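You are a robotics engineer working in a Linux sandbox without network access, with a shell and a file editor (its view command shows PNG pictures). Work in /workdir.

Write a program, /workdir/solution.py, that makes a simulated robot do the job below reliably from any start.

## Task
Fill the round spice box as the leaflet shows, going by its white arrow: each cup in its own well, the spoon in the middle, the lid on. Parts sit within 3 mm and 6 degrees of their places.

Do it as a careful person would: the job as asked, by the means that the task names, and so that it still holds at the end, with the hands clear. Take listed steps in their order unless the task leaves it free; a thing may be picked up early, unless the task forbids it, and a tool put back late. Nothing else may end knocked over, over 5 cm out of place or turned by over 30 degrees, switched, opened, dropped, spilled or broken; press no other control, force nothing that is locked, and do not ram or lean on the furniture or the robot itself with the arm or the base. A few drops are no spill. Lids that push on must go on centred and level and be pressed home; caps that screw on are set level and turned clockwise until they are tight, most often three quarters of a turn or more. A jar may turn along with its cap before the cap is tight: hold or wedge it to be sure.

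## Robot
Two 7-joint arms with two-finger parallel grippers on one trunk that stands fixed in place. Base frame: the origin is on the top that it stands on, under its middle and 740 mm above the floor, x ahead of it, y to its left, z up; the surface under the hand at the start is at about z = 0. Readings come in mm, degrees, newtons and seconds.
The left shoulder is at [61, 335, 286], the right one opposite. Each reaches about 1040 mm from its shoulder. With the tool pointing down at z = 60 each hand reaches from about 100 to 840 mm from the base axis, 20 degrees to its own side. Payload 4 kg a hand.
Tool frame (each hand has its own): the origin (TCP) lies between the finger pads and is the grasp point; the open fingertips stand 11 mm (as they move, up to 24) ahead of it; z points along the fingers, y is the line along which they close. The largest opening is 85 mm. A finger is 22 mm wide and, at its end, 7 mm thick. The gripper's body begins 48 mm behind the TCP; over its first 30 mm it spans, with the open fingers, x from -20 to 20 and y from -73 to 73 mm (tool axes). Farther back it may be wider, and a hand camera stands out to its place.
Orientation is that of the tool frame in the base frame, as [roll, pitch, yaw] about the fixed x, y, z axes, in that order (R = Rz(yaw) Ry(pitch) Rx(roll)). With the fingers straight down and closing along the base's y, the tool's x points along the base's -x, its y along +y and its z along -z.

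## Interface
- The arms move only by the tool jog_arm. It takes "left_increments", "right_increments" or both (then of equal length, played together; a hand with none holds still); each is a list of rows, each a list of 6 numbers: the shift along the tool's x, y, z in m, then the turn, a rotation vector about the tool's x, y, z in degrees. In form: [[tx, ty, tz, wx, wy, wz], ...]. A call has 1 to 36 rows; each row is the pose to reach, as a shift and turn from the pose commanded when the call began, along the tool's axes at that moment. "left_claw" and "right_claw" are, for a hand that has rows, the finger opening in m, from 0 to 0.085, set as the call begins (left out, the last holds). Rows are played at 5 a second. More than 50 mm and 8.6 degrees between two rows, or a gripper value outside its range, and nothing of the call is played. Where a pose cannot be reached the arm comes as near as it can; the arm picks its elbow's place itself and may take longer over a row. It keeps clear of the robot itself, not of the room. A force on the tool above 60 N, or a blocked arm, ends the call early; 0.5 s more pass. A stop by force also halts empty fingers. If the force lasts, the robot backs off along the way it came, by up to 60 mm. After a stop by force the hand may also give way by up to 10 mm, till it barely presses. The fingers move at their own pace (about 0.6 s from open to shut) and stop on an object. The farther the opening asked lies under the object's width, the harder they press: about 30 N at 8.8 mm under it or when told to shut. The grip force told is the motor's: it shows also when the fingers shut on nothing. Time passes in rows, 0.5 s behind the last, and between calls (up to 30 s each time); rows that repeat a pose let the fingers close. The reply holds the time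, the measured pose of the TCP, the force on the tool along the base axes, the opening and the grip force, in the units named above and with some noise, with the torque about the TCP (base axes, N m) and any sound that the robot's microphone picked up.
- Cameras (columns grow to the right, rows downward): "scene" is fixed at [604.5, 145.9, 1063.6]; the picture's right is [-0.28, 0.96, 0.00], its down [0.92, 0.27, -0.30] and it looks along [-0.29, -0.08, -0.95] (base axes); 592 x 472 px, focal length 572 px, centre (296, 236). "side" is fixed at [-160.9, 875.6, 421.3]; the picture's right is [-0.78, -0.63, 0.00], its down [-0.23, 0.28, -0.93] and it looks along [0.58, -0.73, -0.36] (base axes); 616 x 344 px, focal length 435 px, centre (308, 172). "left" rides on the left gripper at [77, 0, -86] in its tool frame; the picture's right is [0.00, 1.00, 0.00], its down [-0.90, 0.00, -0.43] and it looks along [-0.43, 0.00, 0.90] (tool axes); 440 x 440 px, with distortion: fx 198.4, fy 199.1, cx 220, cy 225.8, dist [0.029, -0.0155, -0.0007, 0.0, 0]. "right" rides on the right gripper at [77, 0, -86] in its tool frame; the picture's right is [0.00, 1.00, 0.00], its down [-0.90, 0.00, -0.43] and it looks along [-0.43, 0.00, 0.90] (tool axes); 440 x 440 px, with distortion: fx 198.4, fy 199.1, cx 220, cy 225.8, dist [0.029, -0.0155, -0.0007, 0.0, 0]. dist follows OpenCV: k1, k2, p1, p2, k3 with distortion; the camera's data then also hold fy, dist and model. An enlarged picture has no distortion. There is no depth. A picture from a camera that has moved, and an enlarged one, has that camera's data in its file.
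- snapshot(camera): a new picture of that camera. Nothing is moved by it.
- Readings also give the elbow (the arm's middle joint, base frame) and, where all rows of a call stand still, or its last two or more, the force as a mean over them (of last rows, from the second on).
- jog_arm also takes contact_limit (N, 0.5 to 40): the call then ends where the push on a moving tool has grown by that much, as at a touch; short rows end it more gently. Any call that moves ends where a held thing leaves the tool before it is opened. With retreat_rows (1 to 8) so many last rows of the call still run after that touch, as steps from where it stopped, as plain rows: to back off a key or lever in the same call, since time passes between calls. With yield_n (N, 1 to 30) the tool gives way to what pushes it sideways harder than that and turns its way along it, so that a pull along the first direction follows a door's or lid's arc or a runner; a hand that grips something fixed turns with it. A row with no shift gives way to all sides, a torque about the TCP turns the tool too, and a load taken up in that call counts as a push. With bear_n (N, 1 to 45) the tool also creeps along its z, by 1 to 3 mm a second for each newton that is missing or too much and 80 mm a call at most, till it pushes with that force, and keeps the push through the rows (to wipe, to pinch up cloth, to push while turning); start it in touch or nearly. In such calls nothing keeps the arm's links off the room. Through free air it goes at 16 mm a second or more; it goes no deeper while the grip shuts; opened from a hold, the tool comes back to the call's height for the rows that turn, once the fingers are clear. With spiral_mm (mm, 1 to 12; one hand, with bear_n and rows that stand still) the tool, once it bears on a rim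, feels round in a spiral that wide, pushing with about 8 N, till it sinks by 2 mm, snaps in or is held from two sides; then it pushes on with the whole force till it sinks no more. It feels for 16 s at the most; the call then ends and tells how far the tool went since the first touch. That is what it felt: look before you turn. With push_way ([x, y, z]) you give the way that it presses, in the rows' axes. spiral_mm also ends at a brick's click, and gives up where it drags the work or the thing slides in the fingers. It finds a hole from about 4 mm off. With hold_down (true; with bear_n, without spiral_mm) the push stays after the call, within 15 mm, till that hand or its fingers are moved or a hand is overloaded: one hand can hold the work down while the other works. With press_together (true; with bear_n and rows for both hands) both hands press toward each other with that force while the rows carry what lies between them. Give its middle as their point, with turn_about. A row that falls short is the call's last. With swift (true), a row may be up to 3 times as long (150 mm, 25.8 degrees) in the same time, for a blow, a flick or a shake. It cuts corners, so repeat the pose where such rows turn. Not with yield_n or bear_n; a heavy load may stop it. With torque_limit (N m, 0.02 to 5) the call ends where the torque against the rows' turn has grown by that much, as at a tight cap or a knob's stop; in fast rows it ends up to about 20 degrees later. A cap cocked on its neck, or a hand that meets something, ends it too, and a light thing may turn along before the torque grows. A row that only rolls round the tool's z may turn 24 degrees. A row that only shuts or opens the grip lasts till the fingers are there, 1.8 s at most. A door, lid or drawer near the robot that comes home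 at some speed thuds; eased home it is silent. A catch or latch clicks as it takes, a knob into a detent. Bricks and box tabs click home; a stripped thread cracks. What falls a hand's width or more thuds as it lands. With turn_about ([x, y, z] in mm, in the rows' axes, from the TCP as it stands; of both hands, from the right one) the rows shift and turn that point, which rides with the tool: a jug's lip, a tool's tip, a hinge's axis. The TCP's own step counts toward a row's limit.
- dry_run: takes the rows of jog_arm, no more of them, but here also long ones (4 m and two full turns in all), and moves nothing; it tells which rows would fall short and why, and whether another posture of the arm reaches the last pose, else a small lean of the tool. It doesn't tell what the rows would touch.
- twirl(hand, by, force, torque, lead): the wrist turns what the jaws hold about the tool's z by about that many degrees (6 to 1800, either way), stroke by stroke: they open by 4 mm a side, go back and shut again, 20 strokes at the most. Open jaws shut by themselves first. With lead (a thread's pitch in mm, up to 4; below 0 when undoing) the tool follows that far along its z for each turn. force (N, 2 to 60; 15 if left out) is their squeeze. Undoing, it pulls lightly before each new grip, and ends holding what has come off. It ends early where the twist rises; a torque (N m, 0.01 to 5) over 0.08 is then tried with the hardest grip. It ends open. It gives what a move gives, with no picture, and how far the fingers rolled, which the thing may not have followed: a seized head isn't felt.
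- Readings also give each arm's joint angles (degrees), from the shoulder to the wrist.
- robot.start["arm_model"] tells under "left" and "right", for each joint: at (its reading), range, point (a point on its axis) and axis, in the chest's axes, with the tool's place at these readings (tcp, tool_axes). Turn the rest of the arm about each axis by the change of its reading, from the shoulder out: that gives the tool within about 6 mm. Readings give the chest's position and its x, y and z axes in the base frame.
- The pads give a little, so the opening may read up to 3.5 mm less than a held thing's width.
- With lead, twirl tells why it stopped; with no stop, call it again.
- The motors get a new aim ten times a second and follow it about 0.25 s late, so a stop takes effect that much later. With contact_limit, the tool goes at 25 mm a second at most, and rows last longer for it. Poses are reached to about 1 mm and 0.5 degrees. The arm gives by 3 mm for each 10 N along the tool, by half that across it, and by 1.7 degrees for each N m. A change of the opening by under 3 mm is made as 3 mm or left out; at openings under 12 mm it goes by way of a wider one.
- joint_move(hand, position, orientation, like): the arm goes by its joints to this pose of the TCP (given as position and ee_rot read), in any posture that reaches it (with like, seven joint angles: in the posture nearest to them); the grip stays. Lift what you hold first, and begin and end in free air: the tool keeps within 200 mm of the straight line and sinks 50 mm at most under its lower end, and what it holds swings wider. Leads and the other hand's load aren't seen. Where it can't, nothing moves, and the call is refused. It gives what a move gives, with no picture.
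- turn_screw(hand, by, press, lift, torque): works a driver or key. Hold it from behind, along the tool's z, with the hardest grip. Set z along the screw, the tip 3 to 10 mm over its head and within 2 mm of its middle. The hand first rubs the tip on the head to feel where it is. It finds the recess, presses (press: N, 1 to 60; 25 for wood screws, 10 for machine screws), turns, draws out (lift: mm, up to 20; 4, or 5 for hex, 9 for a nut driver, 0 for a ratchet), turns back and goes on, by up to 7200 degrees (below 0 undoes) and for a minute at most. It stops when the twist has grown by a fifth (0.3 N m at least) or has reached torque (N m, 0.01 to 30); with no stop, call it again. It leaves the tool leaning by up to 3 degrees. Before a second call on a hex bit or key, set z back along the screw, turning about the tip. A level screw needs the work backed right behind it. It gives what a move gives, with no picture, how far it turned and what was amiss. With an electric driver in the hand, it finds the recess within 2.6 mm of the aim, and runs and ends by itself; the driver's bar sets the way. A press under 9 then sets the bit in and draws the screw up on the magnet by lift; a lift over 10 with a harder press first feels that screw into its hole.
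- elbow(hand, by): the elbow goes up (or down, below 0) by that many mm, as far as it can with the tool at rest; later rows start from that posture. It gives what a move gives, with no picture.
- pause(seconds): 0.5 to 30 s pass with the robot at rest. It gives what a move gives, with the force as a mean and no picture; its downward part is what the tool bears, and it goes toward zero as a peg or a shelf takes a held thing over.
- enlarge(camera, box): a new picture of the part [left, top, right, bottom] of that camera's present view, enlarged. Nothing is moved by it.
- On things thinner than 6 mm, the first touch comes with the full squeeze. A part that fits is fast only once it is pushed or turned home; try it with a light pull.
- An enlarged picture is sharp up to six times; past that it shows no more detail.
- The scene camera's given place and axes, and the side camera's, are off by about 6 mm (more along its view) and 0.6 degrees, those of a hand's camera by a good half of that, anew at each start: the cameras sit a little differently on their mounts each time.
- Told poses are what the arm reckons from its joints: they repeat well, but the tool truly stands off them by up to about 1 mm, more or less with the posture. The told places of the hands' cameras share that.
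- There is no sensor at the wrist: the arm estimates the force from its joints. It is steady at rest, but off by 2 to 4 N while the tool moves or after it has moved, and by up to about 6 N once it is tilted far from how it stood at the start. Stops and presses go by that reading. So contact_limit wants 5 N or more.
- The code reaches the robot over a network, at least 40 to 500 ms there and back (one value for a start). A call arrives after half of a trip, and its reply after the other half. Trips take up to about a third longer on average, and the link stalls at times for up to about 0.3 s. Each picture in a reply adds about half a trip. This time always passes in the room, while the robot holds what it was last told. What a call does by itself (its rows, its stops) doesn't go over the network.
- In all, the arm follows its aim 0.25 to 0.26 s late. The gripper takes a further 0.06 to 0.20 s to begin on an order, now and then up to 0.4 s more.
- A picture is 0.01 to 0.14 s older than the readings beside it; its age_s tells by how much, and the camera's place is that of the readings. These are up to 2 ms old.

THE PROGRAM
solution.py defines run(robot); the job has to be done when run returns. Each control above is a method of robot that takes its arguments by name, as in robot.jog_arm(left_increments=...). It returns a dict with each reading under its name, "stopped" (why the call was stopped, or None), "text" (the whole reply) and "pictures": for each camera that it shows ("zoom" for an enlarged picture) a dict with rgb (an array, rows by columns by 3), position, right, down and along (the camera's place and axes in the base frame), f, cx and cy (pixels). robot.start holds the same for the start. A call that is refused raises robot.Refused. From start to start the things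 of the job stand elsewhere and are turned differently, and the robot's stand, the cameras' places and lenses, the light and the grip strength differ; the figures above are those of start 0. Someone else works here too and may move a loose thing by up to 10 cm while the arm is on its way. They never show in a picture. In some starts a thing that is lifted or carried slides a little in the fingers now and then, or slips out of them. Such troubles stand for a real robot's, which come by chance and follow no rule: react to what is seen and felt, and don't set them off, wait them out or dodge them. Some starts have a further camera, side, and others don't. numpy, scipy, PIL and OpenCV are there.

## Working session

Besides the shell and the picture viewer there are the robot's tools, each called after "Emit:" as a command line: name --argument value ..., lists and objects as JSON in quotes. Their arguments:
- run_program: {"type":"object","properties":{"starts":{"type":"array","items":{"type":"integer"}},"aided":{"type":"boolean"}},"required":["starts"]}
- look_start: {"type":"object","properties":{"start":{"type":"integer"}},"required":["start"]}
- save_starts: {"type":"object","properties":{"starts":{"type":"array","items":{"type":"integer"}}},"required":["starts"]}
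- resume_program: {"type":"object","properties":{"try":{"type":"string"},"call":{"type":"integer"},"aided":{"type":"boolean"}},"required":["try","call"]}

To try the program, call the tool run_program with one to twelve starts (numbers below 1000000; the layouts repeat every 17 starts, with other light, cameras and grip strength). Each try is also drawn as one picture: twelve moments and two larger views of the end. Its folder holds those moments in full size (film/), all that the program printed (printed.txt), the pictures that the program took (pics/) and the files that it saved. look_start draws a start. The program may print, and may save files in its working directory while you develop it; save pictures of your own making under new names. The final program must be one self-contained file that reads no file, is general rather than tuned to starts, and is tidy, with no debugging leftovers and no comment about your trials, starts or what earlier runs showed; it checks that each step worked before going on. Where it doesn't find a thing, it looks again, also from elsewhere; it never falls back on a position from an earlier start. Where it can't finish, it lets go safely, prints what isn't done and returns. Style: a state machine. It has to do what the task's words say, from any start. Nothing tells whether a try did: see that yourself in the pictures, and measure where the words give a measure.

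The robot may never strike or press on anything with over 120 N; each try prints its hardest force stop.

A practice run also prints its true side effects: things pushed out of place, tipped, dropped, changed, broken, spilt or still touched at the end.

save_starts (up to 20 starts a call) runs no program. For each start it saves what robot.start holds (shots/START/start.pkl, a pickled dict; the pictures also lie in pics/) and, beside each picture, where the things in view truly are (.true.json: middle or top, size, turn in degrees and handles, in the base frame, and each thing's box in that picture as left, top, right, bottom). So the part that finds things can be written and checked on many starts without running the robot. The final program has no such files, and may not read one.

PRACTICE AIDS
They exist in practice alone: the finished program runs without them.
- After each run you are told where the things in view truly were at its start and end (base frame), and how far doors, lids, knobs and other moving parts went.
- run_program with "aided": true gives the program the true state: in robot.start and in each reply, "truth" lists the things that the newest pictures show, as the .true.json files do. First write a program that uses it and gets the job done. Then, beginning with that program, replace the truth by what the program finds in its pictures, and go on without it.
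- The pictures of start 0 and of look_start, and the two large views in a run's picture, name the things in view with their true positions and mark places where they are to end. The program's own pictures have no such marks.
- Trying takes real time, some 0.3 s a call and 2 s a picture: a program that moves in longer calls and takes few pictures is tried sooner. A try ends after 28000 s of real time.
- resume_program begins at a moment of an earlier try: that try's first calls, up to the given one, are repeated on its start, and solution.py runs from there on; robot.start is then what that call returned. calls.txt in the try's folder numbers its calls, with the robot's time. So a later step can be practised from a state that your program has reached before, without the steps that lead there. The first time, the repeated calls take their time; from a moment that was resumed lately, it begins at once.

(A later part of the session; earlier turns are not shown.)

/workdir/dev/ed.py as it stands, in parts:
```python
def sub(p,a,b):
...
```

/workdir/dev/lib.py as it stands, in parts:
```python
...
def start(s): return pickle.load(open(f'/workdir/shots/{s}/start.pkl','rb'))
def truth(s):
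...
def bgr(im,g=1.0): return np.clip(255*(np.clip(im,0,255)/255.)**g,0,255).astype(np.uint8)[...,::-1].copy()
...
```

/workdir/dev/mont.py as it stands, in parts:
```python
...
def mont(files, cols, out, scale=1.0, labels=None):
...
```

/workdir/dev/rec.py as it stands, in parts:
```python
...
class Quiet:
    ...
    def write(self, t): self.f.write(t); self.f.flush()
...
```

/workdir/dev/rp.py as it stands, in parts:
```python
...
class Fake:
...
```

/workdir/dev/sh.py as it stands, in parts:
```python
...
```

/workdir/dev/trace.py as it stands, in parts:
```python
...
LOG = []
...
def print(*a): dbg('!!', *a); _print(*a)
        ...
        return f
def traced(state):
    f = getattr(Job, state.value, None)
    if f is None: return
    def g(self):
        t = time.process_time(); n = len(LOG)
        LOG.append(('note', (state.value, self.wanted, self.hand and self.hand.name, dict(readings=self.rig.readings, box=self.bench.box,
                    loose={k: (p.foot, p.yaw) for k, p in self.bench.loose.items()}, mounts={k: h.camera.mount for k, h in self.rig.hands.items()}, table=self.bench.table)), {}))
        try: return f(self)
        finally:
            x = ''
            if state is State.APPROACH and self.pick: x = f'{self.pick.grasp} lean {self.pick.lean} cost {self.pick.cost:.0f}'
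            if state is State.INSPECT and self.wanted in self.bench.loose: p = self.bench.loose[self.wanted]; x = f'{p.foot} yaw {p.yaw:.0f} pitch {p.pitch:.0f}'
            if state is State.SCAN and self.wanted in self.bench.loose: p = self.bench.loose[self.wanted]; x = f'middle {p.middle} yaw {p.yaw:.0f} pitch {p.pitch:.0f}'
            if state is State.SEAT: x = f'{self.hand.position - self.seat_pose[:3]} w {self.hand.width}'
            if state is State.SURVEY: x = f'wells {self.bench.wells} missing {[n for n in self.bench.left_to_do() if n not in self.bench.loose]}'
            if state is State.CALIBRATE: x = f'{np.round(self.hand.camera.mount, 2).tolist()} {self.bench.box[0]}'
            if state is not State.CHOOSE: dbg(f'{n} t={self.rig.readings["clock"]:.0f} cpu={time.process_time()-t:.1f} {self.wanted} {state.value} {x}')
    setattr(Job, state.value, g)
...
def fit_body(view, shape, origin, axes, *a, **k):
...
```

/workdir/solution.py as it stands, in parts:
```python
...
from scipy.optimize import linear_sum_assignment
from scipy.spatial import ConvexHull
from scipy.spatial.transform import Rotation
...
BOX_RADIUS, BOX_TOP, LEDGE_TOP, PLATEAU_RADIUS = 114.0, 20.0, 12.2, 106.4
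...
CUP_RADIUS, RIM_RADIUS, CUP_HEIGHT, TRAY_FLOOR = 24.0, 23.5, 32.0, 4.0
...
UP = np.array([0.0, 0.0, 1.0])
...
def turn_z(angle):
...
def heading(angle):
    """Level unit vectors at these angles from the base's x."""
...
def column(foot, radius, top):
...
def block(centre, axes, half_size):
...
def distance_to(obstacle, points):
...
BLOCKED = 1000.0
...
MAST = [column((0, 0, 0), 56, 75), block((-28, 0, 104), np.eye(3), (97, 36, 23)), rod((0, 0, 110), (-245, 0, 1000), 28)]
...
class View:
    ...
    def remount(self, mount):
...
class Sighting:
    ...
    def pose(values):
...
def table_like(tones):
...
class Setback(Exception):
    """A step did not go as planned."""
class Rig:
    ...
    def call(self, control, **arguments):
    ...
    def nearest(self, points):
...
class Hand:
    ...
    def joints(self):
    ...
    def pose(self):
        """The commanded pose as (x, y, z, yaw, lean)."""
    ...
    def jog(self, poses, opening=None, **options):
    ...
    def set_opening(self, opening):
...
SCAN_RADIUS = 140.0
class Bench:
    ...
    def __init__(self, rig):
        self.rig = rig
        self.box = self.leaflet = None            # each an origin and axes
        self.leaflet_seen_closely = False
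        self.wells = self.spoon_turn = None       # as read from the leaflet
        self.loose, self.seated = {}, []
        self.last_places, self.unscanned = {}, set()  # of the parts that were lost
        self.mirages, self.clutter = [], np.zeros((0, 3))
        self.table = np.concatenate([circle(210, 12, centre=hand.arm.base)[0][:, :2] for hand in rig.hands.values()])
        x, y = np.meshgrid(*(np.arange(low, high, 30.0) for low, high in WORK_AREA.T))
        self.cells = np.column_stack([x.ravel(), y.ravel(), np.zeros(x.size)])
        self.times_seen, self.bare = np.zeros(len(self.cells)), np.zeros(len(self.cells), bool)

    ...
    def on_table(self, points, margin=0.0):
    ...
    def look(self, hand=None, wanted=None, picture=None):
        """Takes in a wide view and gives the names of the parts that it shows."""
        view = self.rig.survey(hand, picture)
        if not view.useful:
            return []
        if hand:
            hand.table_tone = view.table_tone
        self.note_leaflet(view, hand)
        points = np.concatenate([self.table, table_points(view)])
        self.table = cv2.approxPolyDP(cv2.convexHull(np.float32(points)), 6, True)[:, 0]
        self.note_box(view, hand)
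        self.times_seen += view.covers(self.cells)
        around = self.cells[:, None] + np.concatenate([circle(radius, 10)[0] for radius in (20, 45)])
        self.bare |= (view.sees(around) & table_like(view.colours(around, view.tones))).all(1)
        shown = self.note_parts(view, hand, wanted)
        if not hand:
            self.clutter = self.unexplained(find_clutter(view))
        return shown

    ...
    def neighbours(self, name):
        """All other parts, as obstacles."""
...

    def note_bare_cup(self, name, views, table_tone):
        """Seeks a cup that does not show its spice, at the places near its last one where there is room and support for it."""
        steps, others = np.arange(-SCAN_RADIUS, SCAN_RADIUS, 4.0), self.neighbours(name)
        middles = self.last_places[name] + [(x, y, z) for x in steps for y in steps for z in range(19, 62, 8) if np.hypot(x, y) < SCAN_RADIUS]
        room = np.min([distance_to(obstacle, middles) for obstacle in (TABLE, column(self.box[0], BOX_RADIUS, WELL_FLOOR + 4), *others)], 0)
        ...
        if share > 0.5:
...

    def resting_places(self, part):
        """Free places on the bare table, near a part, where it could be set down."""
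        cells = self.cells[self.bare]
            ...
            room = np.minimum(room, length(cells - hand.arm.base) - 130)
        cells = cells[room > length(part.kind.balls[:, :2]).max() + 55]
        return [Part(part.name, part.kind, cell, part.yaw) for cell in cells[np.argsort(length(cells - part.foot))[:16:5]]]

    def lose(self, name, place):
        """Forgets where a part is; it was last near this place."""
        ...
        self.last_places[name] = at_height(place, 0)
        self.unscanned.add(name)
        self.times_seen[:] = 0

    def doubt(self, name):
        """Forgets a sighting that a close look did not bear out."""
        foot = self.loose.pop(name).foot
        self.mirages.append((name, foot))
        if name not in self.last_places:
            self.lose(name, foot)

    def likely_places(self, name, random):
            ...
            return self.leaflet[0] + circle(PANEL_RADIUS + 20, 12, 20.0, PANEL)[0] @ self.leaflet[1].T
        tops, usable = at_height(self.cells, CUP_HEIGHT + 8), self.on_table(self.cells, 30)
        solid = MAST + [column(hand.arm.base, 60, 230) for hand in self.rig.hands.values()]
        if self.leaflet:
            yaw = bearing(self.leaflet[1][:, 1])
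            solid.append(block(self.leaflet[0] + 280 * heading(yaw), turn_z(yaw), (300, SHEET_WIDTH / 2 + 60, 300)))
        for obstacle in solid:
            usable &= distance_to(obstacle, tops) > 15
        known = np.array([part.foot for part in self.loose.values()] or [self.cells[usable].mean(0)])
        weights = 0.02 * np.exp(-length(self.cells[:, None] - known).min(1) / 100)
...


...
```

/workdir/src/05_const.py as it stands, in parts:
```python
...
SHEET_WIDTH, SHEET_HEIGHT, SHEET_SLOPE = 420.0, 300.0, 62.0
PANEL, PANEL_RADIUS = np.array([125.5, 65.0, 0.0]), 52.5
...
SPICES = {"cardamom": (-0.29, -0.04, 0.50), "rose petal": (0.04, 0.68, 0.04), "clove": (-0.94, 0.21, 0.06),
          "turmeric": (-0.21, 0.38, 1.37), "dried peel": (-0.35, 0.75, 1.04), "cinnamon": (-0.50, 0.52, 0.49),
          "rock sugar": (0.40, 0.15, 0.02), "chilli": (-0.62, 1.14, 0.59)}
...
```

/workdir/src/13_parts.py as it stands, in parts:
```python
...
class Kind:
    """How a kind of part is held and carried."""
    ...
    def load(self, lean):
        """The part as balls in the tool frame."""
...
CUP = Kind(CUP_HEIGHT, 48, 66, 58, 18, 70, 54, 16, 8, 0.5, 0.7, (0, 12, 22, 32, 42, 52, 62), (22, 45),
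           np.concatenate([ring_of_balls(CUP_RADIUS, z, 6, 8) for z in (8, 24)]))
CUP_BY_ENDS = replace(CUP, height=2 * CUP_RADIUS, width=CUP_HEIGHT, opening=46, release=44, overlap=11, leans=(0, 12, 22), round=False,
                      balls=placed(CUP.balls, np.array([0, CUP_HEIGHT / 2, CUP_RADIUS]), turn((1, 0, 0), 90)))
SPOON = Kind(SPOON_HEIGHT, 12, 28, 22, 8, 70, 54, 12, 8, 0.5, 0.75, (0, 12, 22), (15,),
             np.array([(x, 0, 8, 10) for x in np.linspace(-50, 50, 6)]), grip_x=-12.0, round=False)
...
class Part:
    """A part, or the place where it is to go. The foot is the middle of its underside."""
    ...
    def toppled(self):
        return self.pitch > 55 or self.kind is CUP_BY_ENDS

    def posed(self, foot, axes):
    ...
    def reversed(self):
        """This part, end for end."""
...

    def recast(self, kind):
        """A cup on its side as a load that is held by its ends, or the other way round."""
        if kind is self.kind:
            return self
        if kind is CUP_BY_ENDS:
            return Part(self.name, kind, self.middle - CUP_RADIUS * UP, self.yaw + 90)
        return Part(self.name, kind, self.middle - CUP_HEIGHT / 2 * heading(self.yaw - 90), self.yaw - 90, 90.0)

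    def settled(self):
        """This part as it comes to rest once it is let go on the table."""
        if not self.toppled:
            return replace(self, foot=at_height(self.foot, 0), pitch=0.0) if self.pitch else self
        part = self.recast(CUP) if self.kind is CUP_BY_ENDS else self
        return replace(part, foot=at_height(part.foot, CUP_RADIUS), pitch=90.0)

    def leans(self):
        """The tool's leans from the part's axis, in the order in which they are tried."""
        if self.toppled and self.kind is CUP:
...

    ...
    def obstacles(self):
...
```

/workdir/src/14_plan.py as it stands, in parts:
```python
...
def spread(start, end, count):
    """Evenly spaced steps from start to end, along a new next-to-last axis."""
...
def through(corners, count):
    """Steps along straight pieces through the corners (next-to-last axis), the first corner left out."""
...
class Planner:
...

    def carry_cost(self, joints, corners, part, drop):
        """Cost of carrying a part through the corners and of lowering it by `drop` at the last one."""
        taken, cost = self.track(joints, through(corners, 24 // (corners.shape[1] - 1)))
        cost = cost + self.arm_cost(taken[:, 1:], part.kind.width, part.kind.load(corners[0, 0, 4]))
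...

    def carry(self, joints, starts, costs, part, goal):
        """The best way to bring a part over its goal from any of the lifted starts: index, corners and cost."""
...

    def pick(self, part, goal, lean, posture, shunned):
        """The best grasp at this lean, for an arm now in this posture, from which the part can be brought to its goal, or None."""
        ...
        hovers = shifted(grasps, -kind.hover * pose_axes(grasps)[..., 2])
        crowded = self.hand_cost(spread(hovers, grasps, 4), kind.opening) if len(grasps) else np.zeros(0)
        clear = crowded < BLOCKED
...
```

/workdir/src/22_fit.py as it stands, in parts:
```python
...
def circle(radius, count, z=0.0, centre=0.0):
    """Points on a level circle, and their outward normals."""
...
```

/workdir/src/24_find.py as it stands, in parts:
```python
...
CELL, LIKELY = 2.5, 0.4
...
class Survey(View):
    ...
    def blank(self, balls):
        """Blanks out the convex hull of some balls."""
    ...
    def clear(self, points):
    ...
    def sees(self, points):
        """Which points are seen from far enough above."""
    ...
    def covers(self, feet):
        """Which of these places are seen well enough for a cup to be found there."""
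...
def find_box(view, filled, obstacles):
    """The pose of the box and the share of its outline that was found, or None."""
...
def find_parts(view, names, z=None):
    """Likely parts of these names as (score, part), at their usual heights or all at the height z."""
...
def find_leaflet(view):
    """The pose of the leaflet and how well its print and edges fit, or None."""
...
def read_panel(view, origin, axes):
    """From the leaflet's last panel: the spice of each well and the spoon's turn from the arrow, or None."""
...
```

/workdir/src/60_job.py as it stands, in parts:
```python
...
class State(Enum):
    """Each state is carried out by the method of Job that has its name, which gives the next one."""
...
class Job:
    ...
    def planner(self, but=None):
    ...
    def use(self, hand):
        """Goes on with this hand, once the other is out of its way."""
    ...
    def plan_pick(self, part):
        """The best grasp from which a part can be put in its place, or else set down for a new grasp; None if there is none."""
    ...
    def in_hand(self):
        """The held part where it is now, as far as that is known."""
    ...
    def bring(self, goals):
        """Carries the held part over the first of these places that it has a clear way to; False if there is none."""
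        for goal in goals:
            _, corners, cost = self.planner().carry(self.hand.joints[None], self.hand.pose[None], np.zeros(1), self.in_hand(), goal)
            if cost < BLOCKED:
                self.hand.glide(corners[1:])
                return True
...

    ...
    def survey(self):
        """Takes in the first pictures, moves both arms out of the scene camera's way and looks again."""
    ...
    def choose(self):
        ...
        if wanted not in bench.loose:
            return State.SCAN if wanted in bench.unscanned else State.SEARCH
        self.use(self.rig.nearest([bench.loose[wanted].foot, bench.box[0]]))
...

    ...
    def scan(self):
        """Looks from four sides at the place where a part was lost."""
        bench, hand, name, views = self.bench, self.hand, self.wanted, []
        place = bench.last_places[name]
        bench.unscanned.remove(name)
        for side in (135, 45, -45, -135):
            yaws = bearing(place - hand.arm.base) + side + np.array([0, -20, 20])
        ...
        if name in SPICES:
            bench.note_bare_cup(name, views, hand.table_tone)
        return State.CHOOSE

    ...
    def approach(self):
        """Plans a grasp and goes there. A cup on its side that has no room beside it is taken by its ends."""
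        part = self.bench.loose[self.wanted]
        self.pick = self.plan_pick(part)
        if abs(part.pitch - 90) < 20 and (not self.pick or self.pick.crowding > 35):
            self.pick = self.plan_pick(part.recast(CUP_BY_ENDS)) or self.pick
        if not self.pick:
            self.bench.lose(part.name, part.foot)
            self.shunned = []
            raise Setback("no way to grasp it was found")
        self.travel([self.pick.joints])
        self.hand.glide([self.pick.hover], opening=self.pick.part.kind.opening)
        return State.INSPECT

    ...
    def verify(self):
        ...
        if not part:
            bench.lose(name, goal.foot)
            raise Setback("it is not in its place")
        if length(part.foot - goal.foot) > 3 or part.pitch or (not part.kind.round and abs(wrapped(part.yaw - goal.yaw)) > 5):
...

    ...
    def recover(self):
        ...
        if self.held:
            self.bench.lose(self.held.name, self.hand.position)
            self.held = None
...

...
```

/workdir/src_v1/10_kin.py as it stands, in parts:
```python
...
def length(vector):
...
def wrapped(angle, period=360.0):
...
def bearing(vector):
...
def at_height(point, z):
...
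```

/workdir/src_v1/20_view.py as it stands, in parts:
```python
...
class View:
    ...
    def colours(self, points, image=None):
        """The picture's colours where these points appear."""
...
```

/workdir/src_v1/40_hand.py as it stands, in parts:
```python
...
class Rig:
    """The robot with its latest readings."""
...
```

Emit:
save_starts --starts '[200,201,202,203,204,205,206,207,208,209,210,211,212,213,214,215,216,217,218,219]'

```text
shots/200: start.pkl, pics/000_scene.true.json, pics/000_right.true.json, pics/000_left.true.json, pics/000_side.true.json
shots/201: start.pkl, pics/000_scene.true.json, pics/000_right.true.json, pics/000_left.true.json, pics/000_side.true.json
shots/202: start.pkl, pics/000_scene.true.json, pics/000_right.true.json, pics/000_left.true.json, pics/000_side.true.json
shots/203: start.pkl, pics/000_scene.true.json, pics/000_right.true.json, pics/000_left.true.json, pics/000_side.true.json
shots/204: start.pkl, pics/000_scene.true.json, pics/000_right.true.json, pics/000_left.true.json, pics/000_side.true.json
shots/205: start.pkl, pics/000_scene.true.json, pics/000_right.true.json, pics/000_left.true.json, pics/000_side.true.json
shots/206: start.pkl, pics/000_scene.true.json, pics/000_right.true.json, pics/000_left.true.json, pics/000_side.true.json
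shots/207: start.pkl, pics/000_scene.true.json, pics/000_right.true.json, pics/000_left.true.json, pics/000_side.true.json
shots/208: start.pkl, pics/000_scene.true.json, pics/000_right.true.json, pics/000_left.true.json, pics/000_side.true.json
shots/209: start.pkl, pics/000_scene.true.json, pics/000_right.true.json, pics/000_left.true.json, pics/000_side.true.json
shots/210: start.pkl, pics/000_scene.true.json, pics/000_right.true.json, pics/000_left.true.json, pics/000_side.true.json
shots/211: start.pkl, pics/000_scene.true.json, pics/000_right.true.json, pics/000_left.true.json, pics/000_side.true.json
shots/212: start.pkl, pics/000_scene.true.json, pics/000_right.true.json, pics/000_left.true.json, pics/000_side.true.json
shots/213: start.pkl, pics/000_scene.true.json, pics/000_right.true.json, pics/000_left.true.json, pics/000_side.true.json
shots/214: start.pkl, pics/000_scene.true.json, pics/000_right.true.json, pics/000_left.true.json, pics/000_side.true.json
shots/215: start.pkl, pics/000_scene.true.json, pics/000_right.true.json, pics/000_left.true.json, pics/000_side.true.json
shots/216: start.pkl, pics/000_scene.true.json, pics/000_right.true.json, pics/000_left.true.json, pics/000_side.true.json
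shots/217: start.pkl, pics/000_scene.true.json, pics/000_right.true.json, pics/000_left.true.json, pics/000_side.true.json
shots/218: start.pkl, pics/000_scene.true.json, pics/000_right.true.json, pics/000_left.true.json, pics/000_side.true.json
shots/219: start.pkl, pics/000_scene.true.json, pics/000_right.true.json, pics/000_left.true.json, pics/000_side.true.json
```

Emit:
save_starts --starts '[220,221,222,223,224,225,226,227,228,229,230,231,232,233,234,235,236,237,238,239]'

```text
shots/220: start.pkl, pics/000_scene.true.json, pics/000_right.true.json, pics/000_left.true.json, pics/000_side.true.json
shots/221: start.pkl, pics/000_scene.true.json, pics/000_right.true.json, pics/000_left.true.json, pics/000_side.true.json
shots/222: start.pkl, pics/000_scene.true.json, pics/000_right.true.json, pics/000_left.true.json, pics/000_side.true.json
shots/223: start.pkl, pics/000_scene.true.json, pics/000_right.true.json, pics/000_left.true.json, pics/000_side.true.json
shots/224: start.pkl, pics/000_scene.true.json, pics/000_right.true.json, pics/000_left.true.json, pics/000_side.true.json
shots/225: start.pkl, pics/000_scene.true.json, pics/000_right.true.json, pics/000_left.true.json, pics/000_side.true.json
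shots/226: start.pkl, pics/000_scene.true.json, pics/000_right.true.json, pics/000_left.true.json, pics/000_side.true.json
shots/227: start.pkl, pics/000_scene.true.json, pics/000_right.true.json, pics/000_left.true.json, pics/000_side.true.json
shots/228: start.pkl, pics/000_scene.true.json, pics/000_right.true.json, pics/000_left.true.json, pics/000_side.true.json
shots/229: start.pkl, pics/000_scene.true.json, pics/000_right.true.json, pics/000_left.true.json, pics/000_side.true.json
shots/230: start.pkl, pics/000_scene.true.json, pics/000_right.true.json, pics/000_left.true.json, pics/000_side.true.json
shots/231: start.pkl, pics/000_scene.true.json, pics/000_right.true.json, pics/000_left.true.json, pics/000_side.true.json
shots/232: start.pkl, pics/000_scene.true.json, pics/000_right.true.json, pics/000_left.true.json, pics/000_side.true.json
shots/233: start.pkl, pics/000_scene.true.json, pics/000_right.true.json, pics/000_left.true.json, pics/000_side.true.json
shots/234: start.pkl, pics/000_scene.true.json, pics/000_right.true.json, pics/000_left.true.json, pics/000_side.true.json
shots/235: start.pkl, pics/000_scene.true.json, pics/000_right.true.json, pics/000_left.true.json, pics/000_side.true.json
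shots/236: start.pkl, pics/000_scene.true.json, pics/000_right.true.json, pics/000_left.true.json, pics/000_side.true.json
shots/237: start.pkl, pics/000_scene.true.json, pics/000_right.true.json, pics/000_left.true.json, pics/000_side.true.json
shots/238: start.pkl, pics/000_scene.true.json, pics/000_right.true.json, pics/000_left.true.json, pics/000_side.true.json
shots/239: start.pkl, pics/000_scene.true.json, pics/000_right.true.json, pics/000_left.true.json, pics/000_side.true.json
```

Emit:
save_starts --starts '[240,241,242,243,244,245,246,247,248,249,250,251,252,253,254,255,256,257,258,259]'

```text
shots/240: start.pkl, pics/000_scene.true.json, pics/000_right.true.json, pics/000_left.true.json, pics/000_side.true.json
shots/241: start.pkl, pics/000_scene.true.json, pics/000_right.true.json, pics/000_left.true.json, pics/000_side.true.json
shots/242: start.pkl, pics/000_scene.true.json, pics/000_right.true.json, pics/000_left.true.json, pics/000_side.true.json
shots/243: start.pkl, pics/000_scene.true.json, pics/000_right.true.json, pics/000_left.true.json, pics/000_side.true.json
shots/244: start.pkl, pics/000_scene.true.json, pics/000_right.true.json, pics/000_left.true.json, pics/000_side.true.json
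shots/245: start.pkl, pics/000_scene.true.json, pics/000_right.true.json, pics/000_left.true.json, pics/000_side.true.json
shots/246: start.pkl, pics/000_scene.true.json, pics/000_right.true.json, pics/000_left.true.json, pics/000_side.true.json
shots/247: start.pkl, pics/000_scene.true.json, pics/000_right.true.json, pics/000_left.true.json, pics/000_side.true.json
shots/248: start.pkl, pics/000_scene.true.json, pics/000_right.true.json, pics/000_left.true.json, pics/000_side.true.json
shots/249: start.pkl, pics/000_scene.true.json, pics/000_right.true.json, pics/000_left.true.json, pics/000_side.true.json
shots/250: start.pkl, pics/000_scene.true.json, pics/000_right.true.json, pics/000_left.true.json, pics/000_side.true.json
shots/251: start.pkl, pics/000_scene.true.json, pics/000_right.true.json, pics/000_left.true.json, pics/000_side.true.json
shots/252: start.pkl, pics/000_scene.true.json, pics/000_right.true.json, pics/000_left.true.json, pics/000_side.true.json
shots/253: start.pkl, pics/000_scene.true.json, pics/000_right.true.json, pics/000_left.true.json, pics/000_side.true.json
shots/254: start.pkl, pics/000_scene.true.json, pics/000_right.true.json, pics/000_left.true.json, pics/000_side.true.json
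shots/255: start.pkl, pics/000_scene.true.json, pics/000_right.true.json, pics/000_left.true.json, pics/000_side.true.json
shots/256: start.pkl, pics/000_scene.true.json, pics/000_right.true.json, pics/000_left.true.json, pics/000_side.true.json
shots/257: start.pkl, pics/000_scene.true.json, pics/000_right.true.json, pics/000_left.true.json, pics/000_side.true.json
shots/258: start.pkl, pics/000_scene.true.json, pics/000_right.true.json, pics/000_left.true.json, pics/000_side.true.json
shots/259: start.pkl, pics/000_scene.true.json, pics/000_right.true.json, pics/000_left.true.json, pics/000_side.true.json
```

```bash
cd /workdir; cat dev/tb.py; cat dev/mont.py
```

```text
exec(open('/workdir/dev/lib.py').read())
import time
class R:
    def __init__(s,d): s.start=d
ims=[]
for s in [int(x) for x in sys.argv[1].split(',')] if len(sys.argv)>1 else list(range(34))+[40,57,74]:
    d=start(s); T=truth(s); rig=Rig(R(d)); b=Bench(rig); t=time.time()
    for hand in (None,*rig.hands.values()): b.look(hand,picture=d['pictures'][hand.name if hand else 'scene'])
    err={}
    for n,p in b.loose.items():
        tt=T.get({'spoon':'spice spoon','lid':'clear lid'}.get(n,n+' cup')); err[n]=length(p.foot[:2]-tt['centre'][:2]) if tt else 999
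    print(s,f'{time.time()-t:.1f}s','read' if b.wells==list(SPICES) and b.spoon_turn==-90 else b.wells,b.leaflet_seen_closely,'box',b.box and round(length(b.box[0][:2]-T['spice box']['centre'][:2])),'miss',[n for n in b.left_to_do() if n not in b.loose],'bad',{k:round(v) for k,v in err.items() if v>25})
    v=rig.survey(None,d['pictures']['scene']); im=bgr(v.image)
    e=b.edges(); P=np.column_stack([b.table,0*b.table[:,0]]); cv2.polylines(im,[v.project(P).astype(np.int32)],True,(0,0,255),2)
    for p in b.clutter: cv2.circle(im,tuple(int(x) for x in v.project(p)),3,(255,0,0),-1)
    ims.append(im)
mont(ims[:8],4,'pics/m.png',0.62)
import sys, cv2, numpy as np
def mont(files, cols, out, scale=1.0, labels=None):
    ims=[cv2.imread(f) if isinstance(f,str) else f for f in files]
    ims=[cv2.resize(i,None,fx=scale,fy=scale,interpolation=cv2.INTER_AREA if scale<1 else cv2.INTER_CUBIC) if scale!=1 else i for i in ims]
    h=max(i.shape[0] for i in ims); w=max(i.shape[1] for i in ims)
    rows=(len(ims)+cols-1)//cols
    M=np.zeros((rows*h,cols*w,3),np.uint8)
    for k,i in enumerate(ims):
        r,c=divmod(k,cols); M[r*h:r*h+i.shape[0],c*w:c*w+i.shape[1]]=i
        t=labels[k] if labels else (files[k][-32:] if isinstance(files[k],str) else str(k))
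        cv2.putText(M,str(t),(c*w+3,r*h+14),cv2.FONT_HERSHEY_SIMPLEX,0.45,(0,255,255),1)
    cv2.imwrite(out,M)
if __name__=='__main__':
    mont(sys.argv[4:],int(sys.argv[1]),sys.argv[3],float(sys.argv[2]))
```

```bash
cd /workdir; export OMP_NUM_THREADS=1; cat > dev/tlight.py <<'E'
exec(open('/workdir/dev/rp.py').read())
# per-view detection statistics against truth: score of the true candidate and of the best false one
key=lambda n:{'spoon':'spice spoon','lid':'clear lid'}.get(n,n+' cup')
out=[]
for s in range(int(sys.argv[1]),int(sys.argv[2])):
    if not os.path.exists(f'shots/{s}'): continue
    d=start(s); T=truth(s); rig=Rig(Fake(d)); 
    for c in ('scene','left','right'):
        v=rig.survey(rig.hands.get(c),d['pictures'][c])
        if not v.useful: out.append((s,c,'useless',0,0,None)); continue
        F=find_leaflet(v)
        if F and F[2]>0.45:
            o,ax,sh=fit_body([v],panel_shape,*F[:2],np.array([20,20,8,0,0,0]),(20,12,8,5,3,2),frame=F[1]); r=read_panel(v,*F[:2])
            if v.clear(o+circle(PANEL_RADIUS-5,12,centre=PANEL)[0]@ax.T).all() and sh>0.6 or r: out.append((s,c,'panel',float(r is not None and r[0]==list(SPICES) and r[1]==-90),float(r is not None and (r[0]!=list(SPICES) or r[1]!=-90)),None))
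            corners=np.array([(x*SHEET_WIDTH/2,y*SHEET_HEIGHT,0) for x in np.linspace(-1,1,5) for y in (0,.5,1)]); v.blank(np.column_stack([F[0]+corners@F[1].T,np.full(15,4.0)]))
        bc=np.array(T['spice box']['centre']); B=find_box(v,[],[])
        if v.sees(bc+circle(100,8)[0]).all(): 
            ok=B and length((B[0]-bc)[:2])<30 and abs(wrapped(bearing(B[1][:,0])-T['spice box']['yaw']+90))>-1
            out.append((s,c,'box',B[2] if ok else 0,0 if ok or not B else B[2],None))
        names=list(SPICES)+['spoon','lid']; found=find_parts(v,names)
        for n in names:
            t=T.get(key(n))
            if not t: continue
            p=np.array(t['centre']); vis=bool(v.covers(at_height(p,0))) and (n!='lid' or v.sees(at_height(p,55)))
            tr=max([sc for sc,q in found if q.name==n and length((q.foot-p)[:2])<30],default=0)
            fa=max([sc for sc,q in found if q.name==n and length((q.foot-p)[:2])>=30],default=0)
            tone=np.median(v.colours(at_height(p,p[2]+13)+circle(6,6)[0],v.tones),0)
            if vis or fa>LIKELY: out.append((s,c,n,tr if vis else -1,fa,tone))
pickle.dump(out,open(f'/tmp/light_{sys.argv[1]}.pkl','wb'))
E
(python dev/tlight.py 200 230 & python dev/tlight.py 230 260; wait) 2>&1 | tail -5
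python - <<'E'
exec(open('/workdir/dev/lib.py').read())
ims=[cv2.resize(bgr(start(s)['pictures']['scene']['rgb']),(150,120),interpolation=cv2.INTER_AREA) for s in range(200,260)]
mont(ims,10,'/workdir/pics/m.png',labels=[str(s) for s in range(200,260)])
E
```

```text
(no output)
```

View /workdir/pics/m.png

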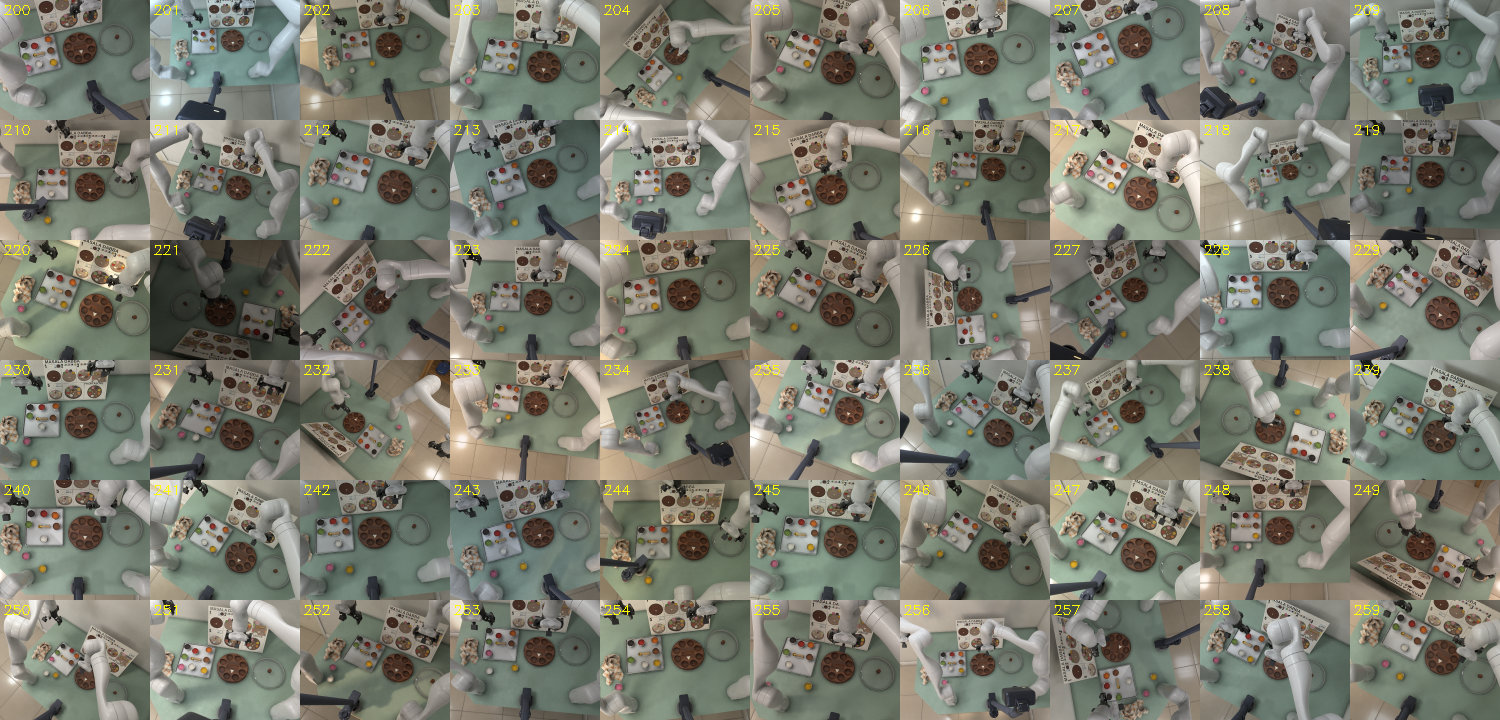

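```bash
cd /workdir; cat > dev/slight.py <<'E'
import pickle,glob,numpy as np
from collections import defaultdict
np.set_printoptions(precision=2,suppress=True)
O=[r for f in glob.glob('/tmp/light_*.pkl') for r in pickle.load(open(f,'rb'))]
print('useless',[(s,c) for s,c,n,*_ in O if n=='useless'])
D=defaultdict(list)
for r in O: D[r[2]].append(r)
for n,R in D.items():
    if n=='useless': continue
    V=[r for r in R if r[3]>=0]; thr=0.5 if n in('box','panel') else 0.4
    miss=[(r[0],r[1][0]) for r in V if r[3]<=thr]; wrong=[(r[0],r[1][0]) for r in R if r[4]>max(r[3],thr)]
    print(n,len(V),'median',round(float(np.median([r[3] for r in V])),2),'miss',' '.join(f'{a}{b}' for a,b in sorted(miss)),'| wrong',' '.join(f'{a}{b}' for a,b in sorted(wrong)))
E
python dev/slight.py
```

```text
useless []
box 105 median 0.95 miss  | wrong 
turmeric 114 median 0.83 miss 221s | wrong 
dried peel 165 median 0.85 miss 221s | wrong 
cinnamon 162 median 0.91 miss  | wrong 210r 218s 227l 232s 234s
rock sugar 104 median 0.75 miss 219s 252s | wrong 202r 207r 208r 209r 211r 215s 219r 224r 226l 226r 232r 236r 241r 245r 252s 253r
chilli 156 median 0.83 miss 221s | wrong 
spoon 146 median 0.77 miss  | wrong 
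lid 103 median 0.87 miss  | wrong 204l 211s 236s 258s
cardamom 117 median 0.88 miss  | wrong 
rose petal 57 median 0.88 miss  | wrong 
clove 124 median 0.9 miss 221s | wrong 
panel 57 median 1.0 miss  | wrong 
```

```bash
cd /workdir; export OMP_NUM_THREADS=1; python - <<'E'
exec(open('dev/ed.py').read())
sub('00','''from scipy.spatial import ConvexHull''','''from scipy.sparse.csgraph import dijkstra
from scipy.spatial import ConvexHull''')
sub('14','''    def pick(self, part, goal''','''    def skirt(self, joints, corners, cost, part, goal, hazard):
        """A way with the same ends that passes over less, if there is one. `hazard` rates the ground under given points."""
        middle, half = corners[[0, -1], :2].mean(0), 200 + length((corners[-1] - corners[0])[:2]) / 2
        ticks = np.arange(-half, half + 10, 5.0)
        ground = hazard(np.stack([*np.meshgrid(middle[0] + ticks, middle[1] + ticks, indexing="ij"), np.zeros((len(ticks),) * 2)], -1))

        def exposure(starts, ends):
            cells = np.clip((spread(starts, ends, 40) - middle + half) / 5 + 0.5, 0, len(ticks) - 1).astype(int)
            return length(ends - starts) * (0.08 + ground[cells[..., 0], cells[..., 1]].mean(-1)) + 4

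        best = cost + exposure(corners[:-1, :2], corners[1:, :2]).sum(), corners
        for _ in range(6):
            nodes = np.concatenate([corners[[0, -1], :2], middle + self.random.uniform(-half, half, (160, 2))])
            totals, before = dijkstra(exposure(nodes[:, None], nodes[None]), indices=1, return_predecessors=True)
            path = [0]
            while path[-1] != 1:
                path.append(before[path[-1]])
            gone = np.cumsum(np.append(0, length(np.diff(nodes[path], axis=0)) + 1e-6))
            way = np.column_stack([nodes[path], corners[0, 2:] + np.outer(gone / gone[-1], (corners[-1] - corners[0])[2:])])
            if totals[0] < best[0]:
                total = totals[0] + self.carry_cost(joints[None], way[None], part, part.kind.carry_height - goal.foot[2], 48)[0]
                best = min(best, (total, way), key=lambda option: option[0])
        return best[1]

    def pick(self, part, goal''')
sub('14','''    def carry_cost(self, joints, corners, part, drop):''','''    def carry_cost(self, joints, corners, part, drop, steps=24):''')
sub('14','''through(corners, 24 // (corners.shape[1] - 1)))''','''through(corners, steps // (corners.shape[1] - 1)))''')
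sub('50','''    def resting_places(self, part):''','''    def hazard(self, points):
        """How bad it is to carry a cup over these points: if it slips there, it may topple off what lies below."""
        def room(obstacles, z):
            return np.min([distance_to(obstacle, at_height(points, z)) for obstacle in obstacles], 0)

        over_part = np.exp(-np.maximum(room([*self.neighbours(None), *MAST], 12) - CUP_RADIUS, 0) / 4)
        over_box = length(points - self.box[0]) < BOX_RADIUS + CUP_RADIUS
        hemmed = (room(self.obstacles()[1:], 70) < 28) | (room(self.obstacles()[1:], 170) < 75) | ~self.on_table(points, 60)
        for hand in self.rig.hands.values():
            hemmed |= length(points - hand.arm.base) < 170
        return over_part + 0.25 * over_box + 3 * hemmed

    def resting_places(self, part):''')
sub('60','''            _, corners, cost = self.planner().carry(self.hand.joints[None], self.hand.pose[None], np.zeros(1), self.in_hand(), goal)
            if cost < BLOCKED:
''','''            _, corners, cost = planner.carry(joints[None], self.hand.pose[None], np.zeros(1), part, goal)
            if cost < BLOCKED:
                if part.name in SPICES:
                    corners = planner.skirt(joints, corners, cost, part, goal, self.bench.hazard)
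''')
sub('60','''        for goal in goals:
            _, corners''','''        planner, joints, part = self.planner(), self.hand.joints, self.in_hand()
        for goal in goals:
            _, corners''')
sub('dev/trace.py','''        LOG.append(('note',''','''        b = copy(self.bench); b.rig = None
        extra = {k: v for k, v in pickle.loads(pickle.dumps({**b.__dict__, 'loose': {}})).items()} if state in (State.APPROACH, State.CARRY, State.SET_DOWN) else {}
        pack = lambda p: p and (p.name, [k for k in KINDS if globals()[k] is p.kind][0], p.foot, p.yaw, p.pitch)
        LOG.append(('note',''')
sub('dev/trace.py','''table=self.bench.table))''','''table=self.bench.table, bench=extra,
                    parts=[pack(p) for p in self.bench.loose.values()], held=pack(self.held), grip=self.grip, shunned=list(self.shunned)))''')
sub('dev/trace.py','''def traced(state):''','''KINDS = [k for k, v in list(globals().items()) if isinstance(v, Kind)]
def traced(state):''')
sub('dev/trace.py','''lean {self.pick.lean} cost''','''lean {self.pick.lean:.0f} {[k for k in KINDS if globals()[k] is self.pick.part.kind][0]} crowd {self.pick.crowding:.0f} cost''')
E
cat >> dev/rp.py <<'E'
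def job_at(log,i):
    """rebuilds the Job as it was at note i"""
    st=log[i][1]; d=st[3]; j=Job(Fake(log[0][2])); j.rig.readings=d['readings']
    for n,h in j.rig.hands.items(): h.camera.remount(d['mounts'][n]); h.aim=(h.position,h.axes); h.parked=True
    j.bench.__dict__.update({k:v for k,v in d['bench'].items() if k!='rig'})
    un=lambda p: p and Part(p[0],globals()[p[1]],*p[2:])
    j.bench.loose={p[0]:un(p) for p in d['parts']}; j.held=un(d['held']); j.grip=d['grip']; j.shunned=d['shunned']; j.wanted=st[1]; j.hand=j.rig.hands[st[2]]
    return j
E
python - <<'E'
exec(open('/workdir/dev/ed.py').read())
# upside-down extraction, narrower opening
sub('13','''SPOON = Kind(''','''CUP_BY_FOOT = replace(CUP)
SPOON = Kind(''')
sub('13','''        return self.pitch > 55 or self.kind is CUP_BY_ENDS
''','''        return self.pitch > 55 or self.kind in (CUP_BY_ENDS, CUP_BY_FOOT)

    @property
    def opening(self):
        """A cup that has fallen often lies close to other things, so the fingers go down to it less wide."""
        return self.kind.opening - 9 * (self.kind is CUP and self.pitch != 0)
''')
s=open('/workdir/src/13_parts.py').read(); a=s.index('    def recast'); b=s.index('    def leans')
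s=s[:a]+'''    def recast(self, kind):
        """A toppled cup as a load that is simply lifted, by its ends or by its foot; or such a load as a cup again."""
        if kind is self.kind:
            return self
        if CUP_BY_FOOT in (kind, self.kind):
            return replace(self.reversed(), kind=kind)
        if kind is CUP_BY_ENDS:
            return Part(self.name, kind, self.middle - CUP_RADIUS * UP, self.yaw + 90)
        return Part(self.name, kind, self.middle - CUP_HEIGHT / 2 * heading(self.yaw - 90), self.yaw - 90, 90.0)

    def settled(self):
        """This part as it comes to rest once it is let go on the table."""
        part = self.recast(CUP) if self.toppled else self
        pitch = 90.0 * round(part.pitch / 90)
        return replace(part, foot=at_height(part.foot, {0: 0, 90: CUP_RADIUS, 180: CUP_HEIGHT}[pitch]), pitch=pitch) if part.pitch else part

'''+s[b:]
open('/workdir/src/13_parts.py','w').write(s)
s=open('/workdir/src/14_plan.py').read(); s=s.replace('kind.opening','part.opening'); open('/workdir/src/14_plan.py','w').write(s)
s=open('/workdir/src/60_job.py').read(); s=s.replace('part.kind.opening','part.opening'); open('/workdir/src/60_job.py','w').write(s)
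sub('60','''        """Plans a grasp and goes there. A cup on its side that has no room beside it is taken by its ends."""''',
'''        """Plans a grasp and goes there. A toppled cup with no room for turning it is first lifted out as it lies."""''')
sub('60','''        if abs(part.pitch - 90) < 20 and (not self.pick or self.pick.crowding > 35):
            self.pick = self.plan_pick(part.recast(CUP_BY_ENDS)) or self.pick
''','''        if part.pitch > 70 and (not self.pick or self.pick.crowding > 35):
            self.pick = self.plan_pick(part.recast(CUP_BY_ENDS if part.pitch < 110 else CUP_BY_FOOT)) or self.pick
''')
# scans
sub('50','''        self.last_places, self.unscanned = {}, set()  # of the parts that were lost
''','''        self.last_places = {}                     # of the parts that were lost
        self.scanned = {}                         # the places scanned for each part that fell
''')
sub('50','''        self.unscanned.add(name)
''','')
sub('50','''    def doubt(self, name):
        """Forgets a sighting that a close look did not bear out."""
        foot = self.loose.pop(name).foot
        self.mirages.append((name, foot))
        if name not in self.last_places:
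            self.lose(name, foot)
''','''    def note_fall(self, name, place):
        self.lose(name, place)
        self.scanned[name] = []

    def doubt(self, name):
        """Forgets a sighting that a close look did not bear out."""
        part = self.loose.pop(name)
        self.mirages.append((name, part.foot))
        if part.toppled:
            self.note_fall(name, part.middle)
        elif name not in self.last_places:
            self.lose(name, part.foot)

    def open_cells(self):
        """Which cells of the table a part can get to."""
        solid = MAST + [column(hand.arm.base, 60, 230) for hand in self.rig.hands.values()]
        if self.leaflet:
            yaw = bearing(self.leaflet[1][:, 1])
            solid.append(block(self.leaflet[0] + 280 * heading(yaw), turn_z(yaw), (300, SHEET_WIDTH / 2 + 60, 300)))
        return self.on_table(self.cells, 30) & np.all([distance_to(obstacle, self.cells + 40 * UP) > 15 for obstacle in solid], 0)

    def next_scan(self, name):
        """Where to scan for a fallen part: first where it fell, then the nearest ground that is neither bare nor scanned."""
        place, done = self.last_places[name], self.scanned[name]
        if done:
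            cells = self.cells[self.open_cells() & ~self.bare & (length(self.cells[:, None] - done).min(1) > SCAN_RADIUS - 25)]
            weights = np.exp(-length(cells - place) / 100)
            if len(cells):
                place = cells[((length(cells[:, None] - cells) < SCAN_RADIUS - 25) @ weights).argmax()]
        done.append(place)
        return place
''')
sub('50','''        tops, usable = at_height(self.cells, CUP_HEIGHT + 8), self.on_table(self.cells, 30)
        solid = MAST + [column(hand.arm.base, 60, 230) for hand in self.rig.hands.values()]
        if self.leaflet:
            yaw = bearing(self.leaflet[1][:, 1])
            solid.append(block(self.leaflet[0] + 280 * heading(yaw), turn_z(yaw), (300, SHEET_WIDTH / 2 + 60, 300)))
        for obstacle in solid:
            usable &= distance_to(obstacle, tops) > 15
''','''        tops, usable = at_height(self.cells, CUP_HEIGHT + 8), self.open_cells()
''')
sub('50','''        self.bare |= (view.sees(around) & table_like(view.colours(around, view.tones))).all(1)
''','''        self.bare = np.where(view.sees(around).all(1), table_like(view.colours(around, view.tones)).all(1), self.bare)
''')
sub('50','''    def note_bare_cup(self, name, views, table_tone):
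        """Seeks a cup that does not show its spice, at the places near its last one where there is room and support for it."""''',
'''    def note_bare_cup(self, name, place, views, table_tone):
        """Seeks a cup that does not show its spice, wherever there is room and support for it near this place."""''')
sub('50','''middles = self.last_places[name] + [''','''middles = place + [''')
sub('60','''State.SCAN if wanted in bench.unscanned else''','''State.SCAN if wanted in bench.scanned else''')
sub('60','''        """Looks from four sides at the place where a part was lost."""
        bench, hand, name, views = self.bench, self.hand, self.wanted, []
        place = bench.last_places[name]
        bench.unscanned.remove(name)
''','''        """Looks from four sides at a place where a fallen part may lie."""
        bench, name, views = self.bench, self.wanted, []
        place = bench.next_scan(name)
        self.use(self.rig.nearest([place, bench.box[0]]))
        hand = self.hand
        if not hand.calibrated:
            bench.scanned[name].pop()
            return State.CALIBRATE
''')
sub('60','''            bench.note_bare_cup(name, views, hand.table_tone)
        return State.CHOOSE''','''            bench.note_bare_cup(name, place, views, hand.table_tone)
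        return State.CHOOSE if name in bench.loose else State.SEARCH''')
sub('60','''            bench.lose(name, goal.foot)
''','''            bench.note_fall(name, goal.foot)
''')
sub('60','''            self.bench.lose(self.held.name, self.hand.position)''','''            self.bench.note_fall(self.held.name, self.hand.position)''')
sub('60','''            self.bench.lose(part.name, part.foot)
            self.shunned = []''','''            self.bench.doubt(part.name)
            self.shunned = []''')
sub('50','''        cells = cells[room > length(part.kind.balls[:, :2]).max() + 55]
        return [Part(part.name, part.kind, cell, part.yaw) for cell in cells[np.argsort(length(cells - part.foot))[:16:5]]]''',
'''        room -= length(part.kind.balls[:, :2]).max()
        costs = (length(cells - part.foot) - 4 * np.minimum(room, 110))[room > 55]
        return [Part(part.name, part.kind, cell, part.yaw) for cell in cells[room > 55][np.argsort(costs)[:25:8]]]''')
E
cat > dev/inj_drop.py <<'E'

def inject():
    """Drops parts, each once, at a random place on the way that was planned."""
    rng = np.random.default_rng(); done = set(); bring = Job.bring
    def dropping(self, goals):
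        if self.wanted in done or self.held.toppled or self.wanted not in WHICH: return bring(self, goals)
        done.add(self.wanted); hand = self.hand
        def cut(corners, **k):
            del hand.glide
            steps = hand.steps(corners, 22.0)[:-2]; k = rng.integers(1, len(steps))
            for poses in np.array_split(np.vstack([steps[:k], steps[k - 1:k]]), -(-(k + 1) // 28)):
                if not hand.jog(poses): raise Setback(hand.trouble)
            hand.set_opening(self.held.kind.release)
            r = self.rig.call('snapshot', camera='scene'); r2 = self.rig.call('snapshot', camera=hand.name)
            key = {'spoon': 'spice spoon', 'lid': 'clear lid'}.get(self.wanted, self.wanted + ' cup')
            t = [t for t in r.get('truth', []) + r2.get('truth', []) if t['name'] == key][-1:]
            raise Setback(f'DROP {k}/{len(steps)} ' + ' '.join(f"{t['centre']} tilt {t.get('tilt')}" for t in t))
        hand.glide = cut
        try: return bring(self, goals)
        finally: hand.__dict__.pop('glide', None)
    Job.bring = dropping
WHICH = [*SPICES, 'spoon', 'lid']
E
cat src/*.py dev/trace.py dev/inj_drop.py > solution.py; python -c "import ast;ast.parse(open('solution.py').read())"
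```

```text
(no output)
```

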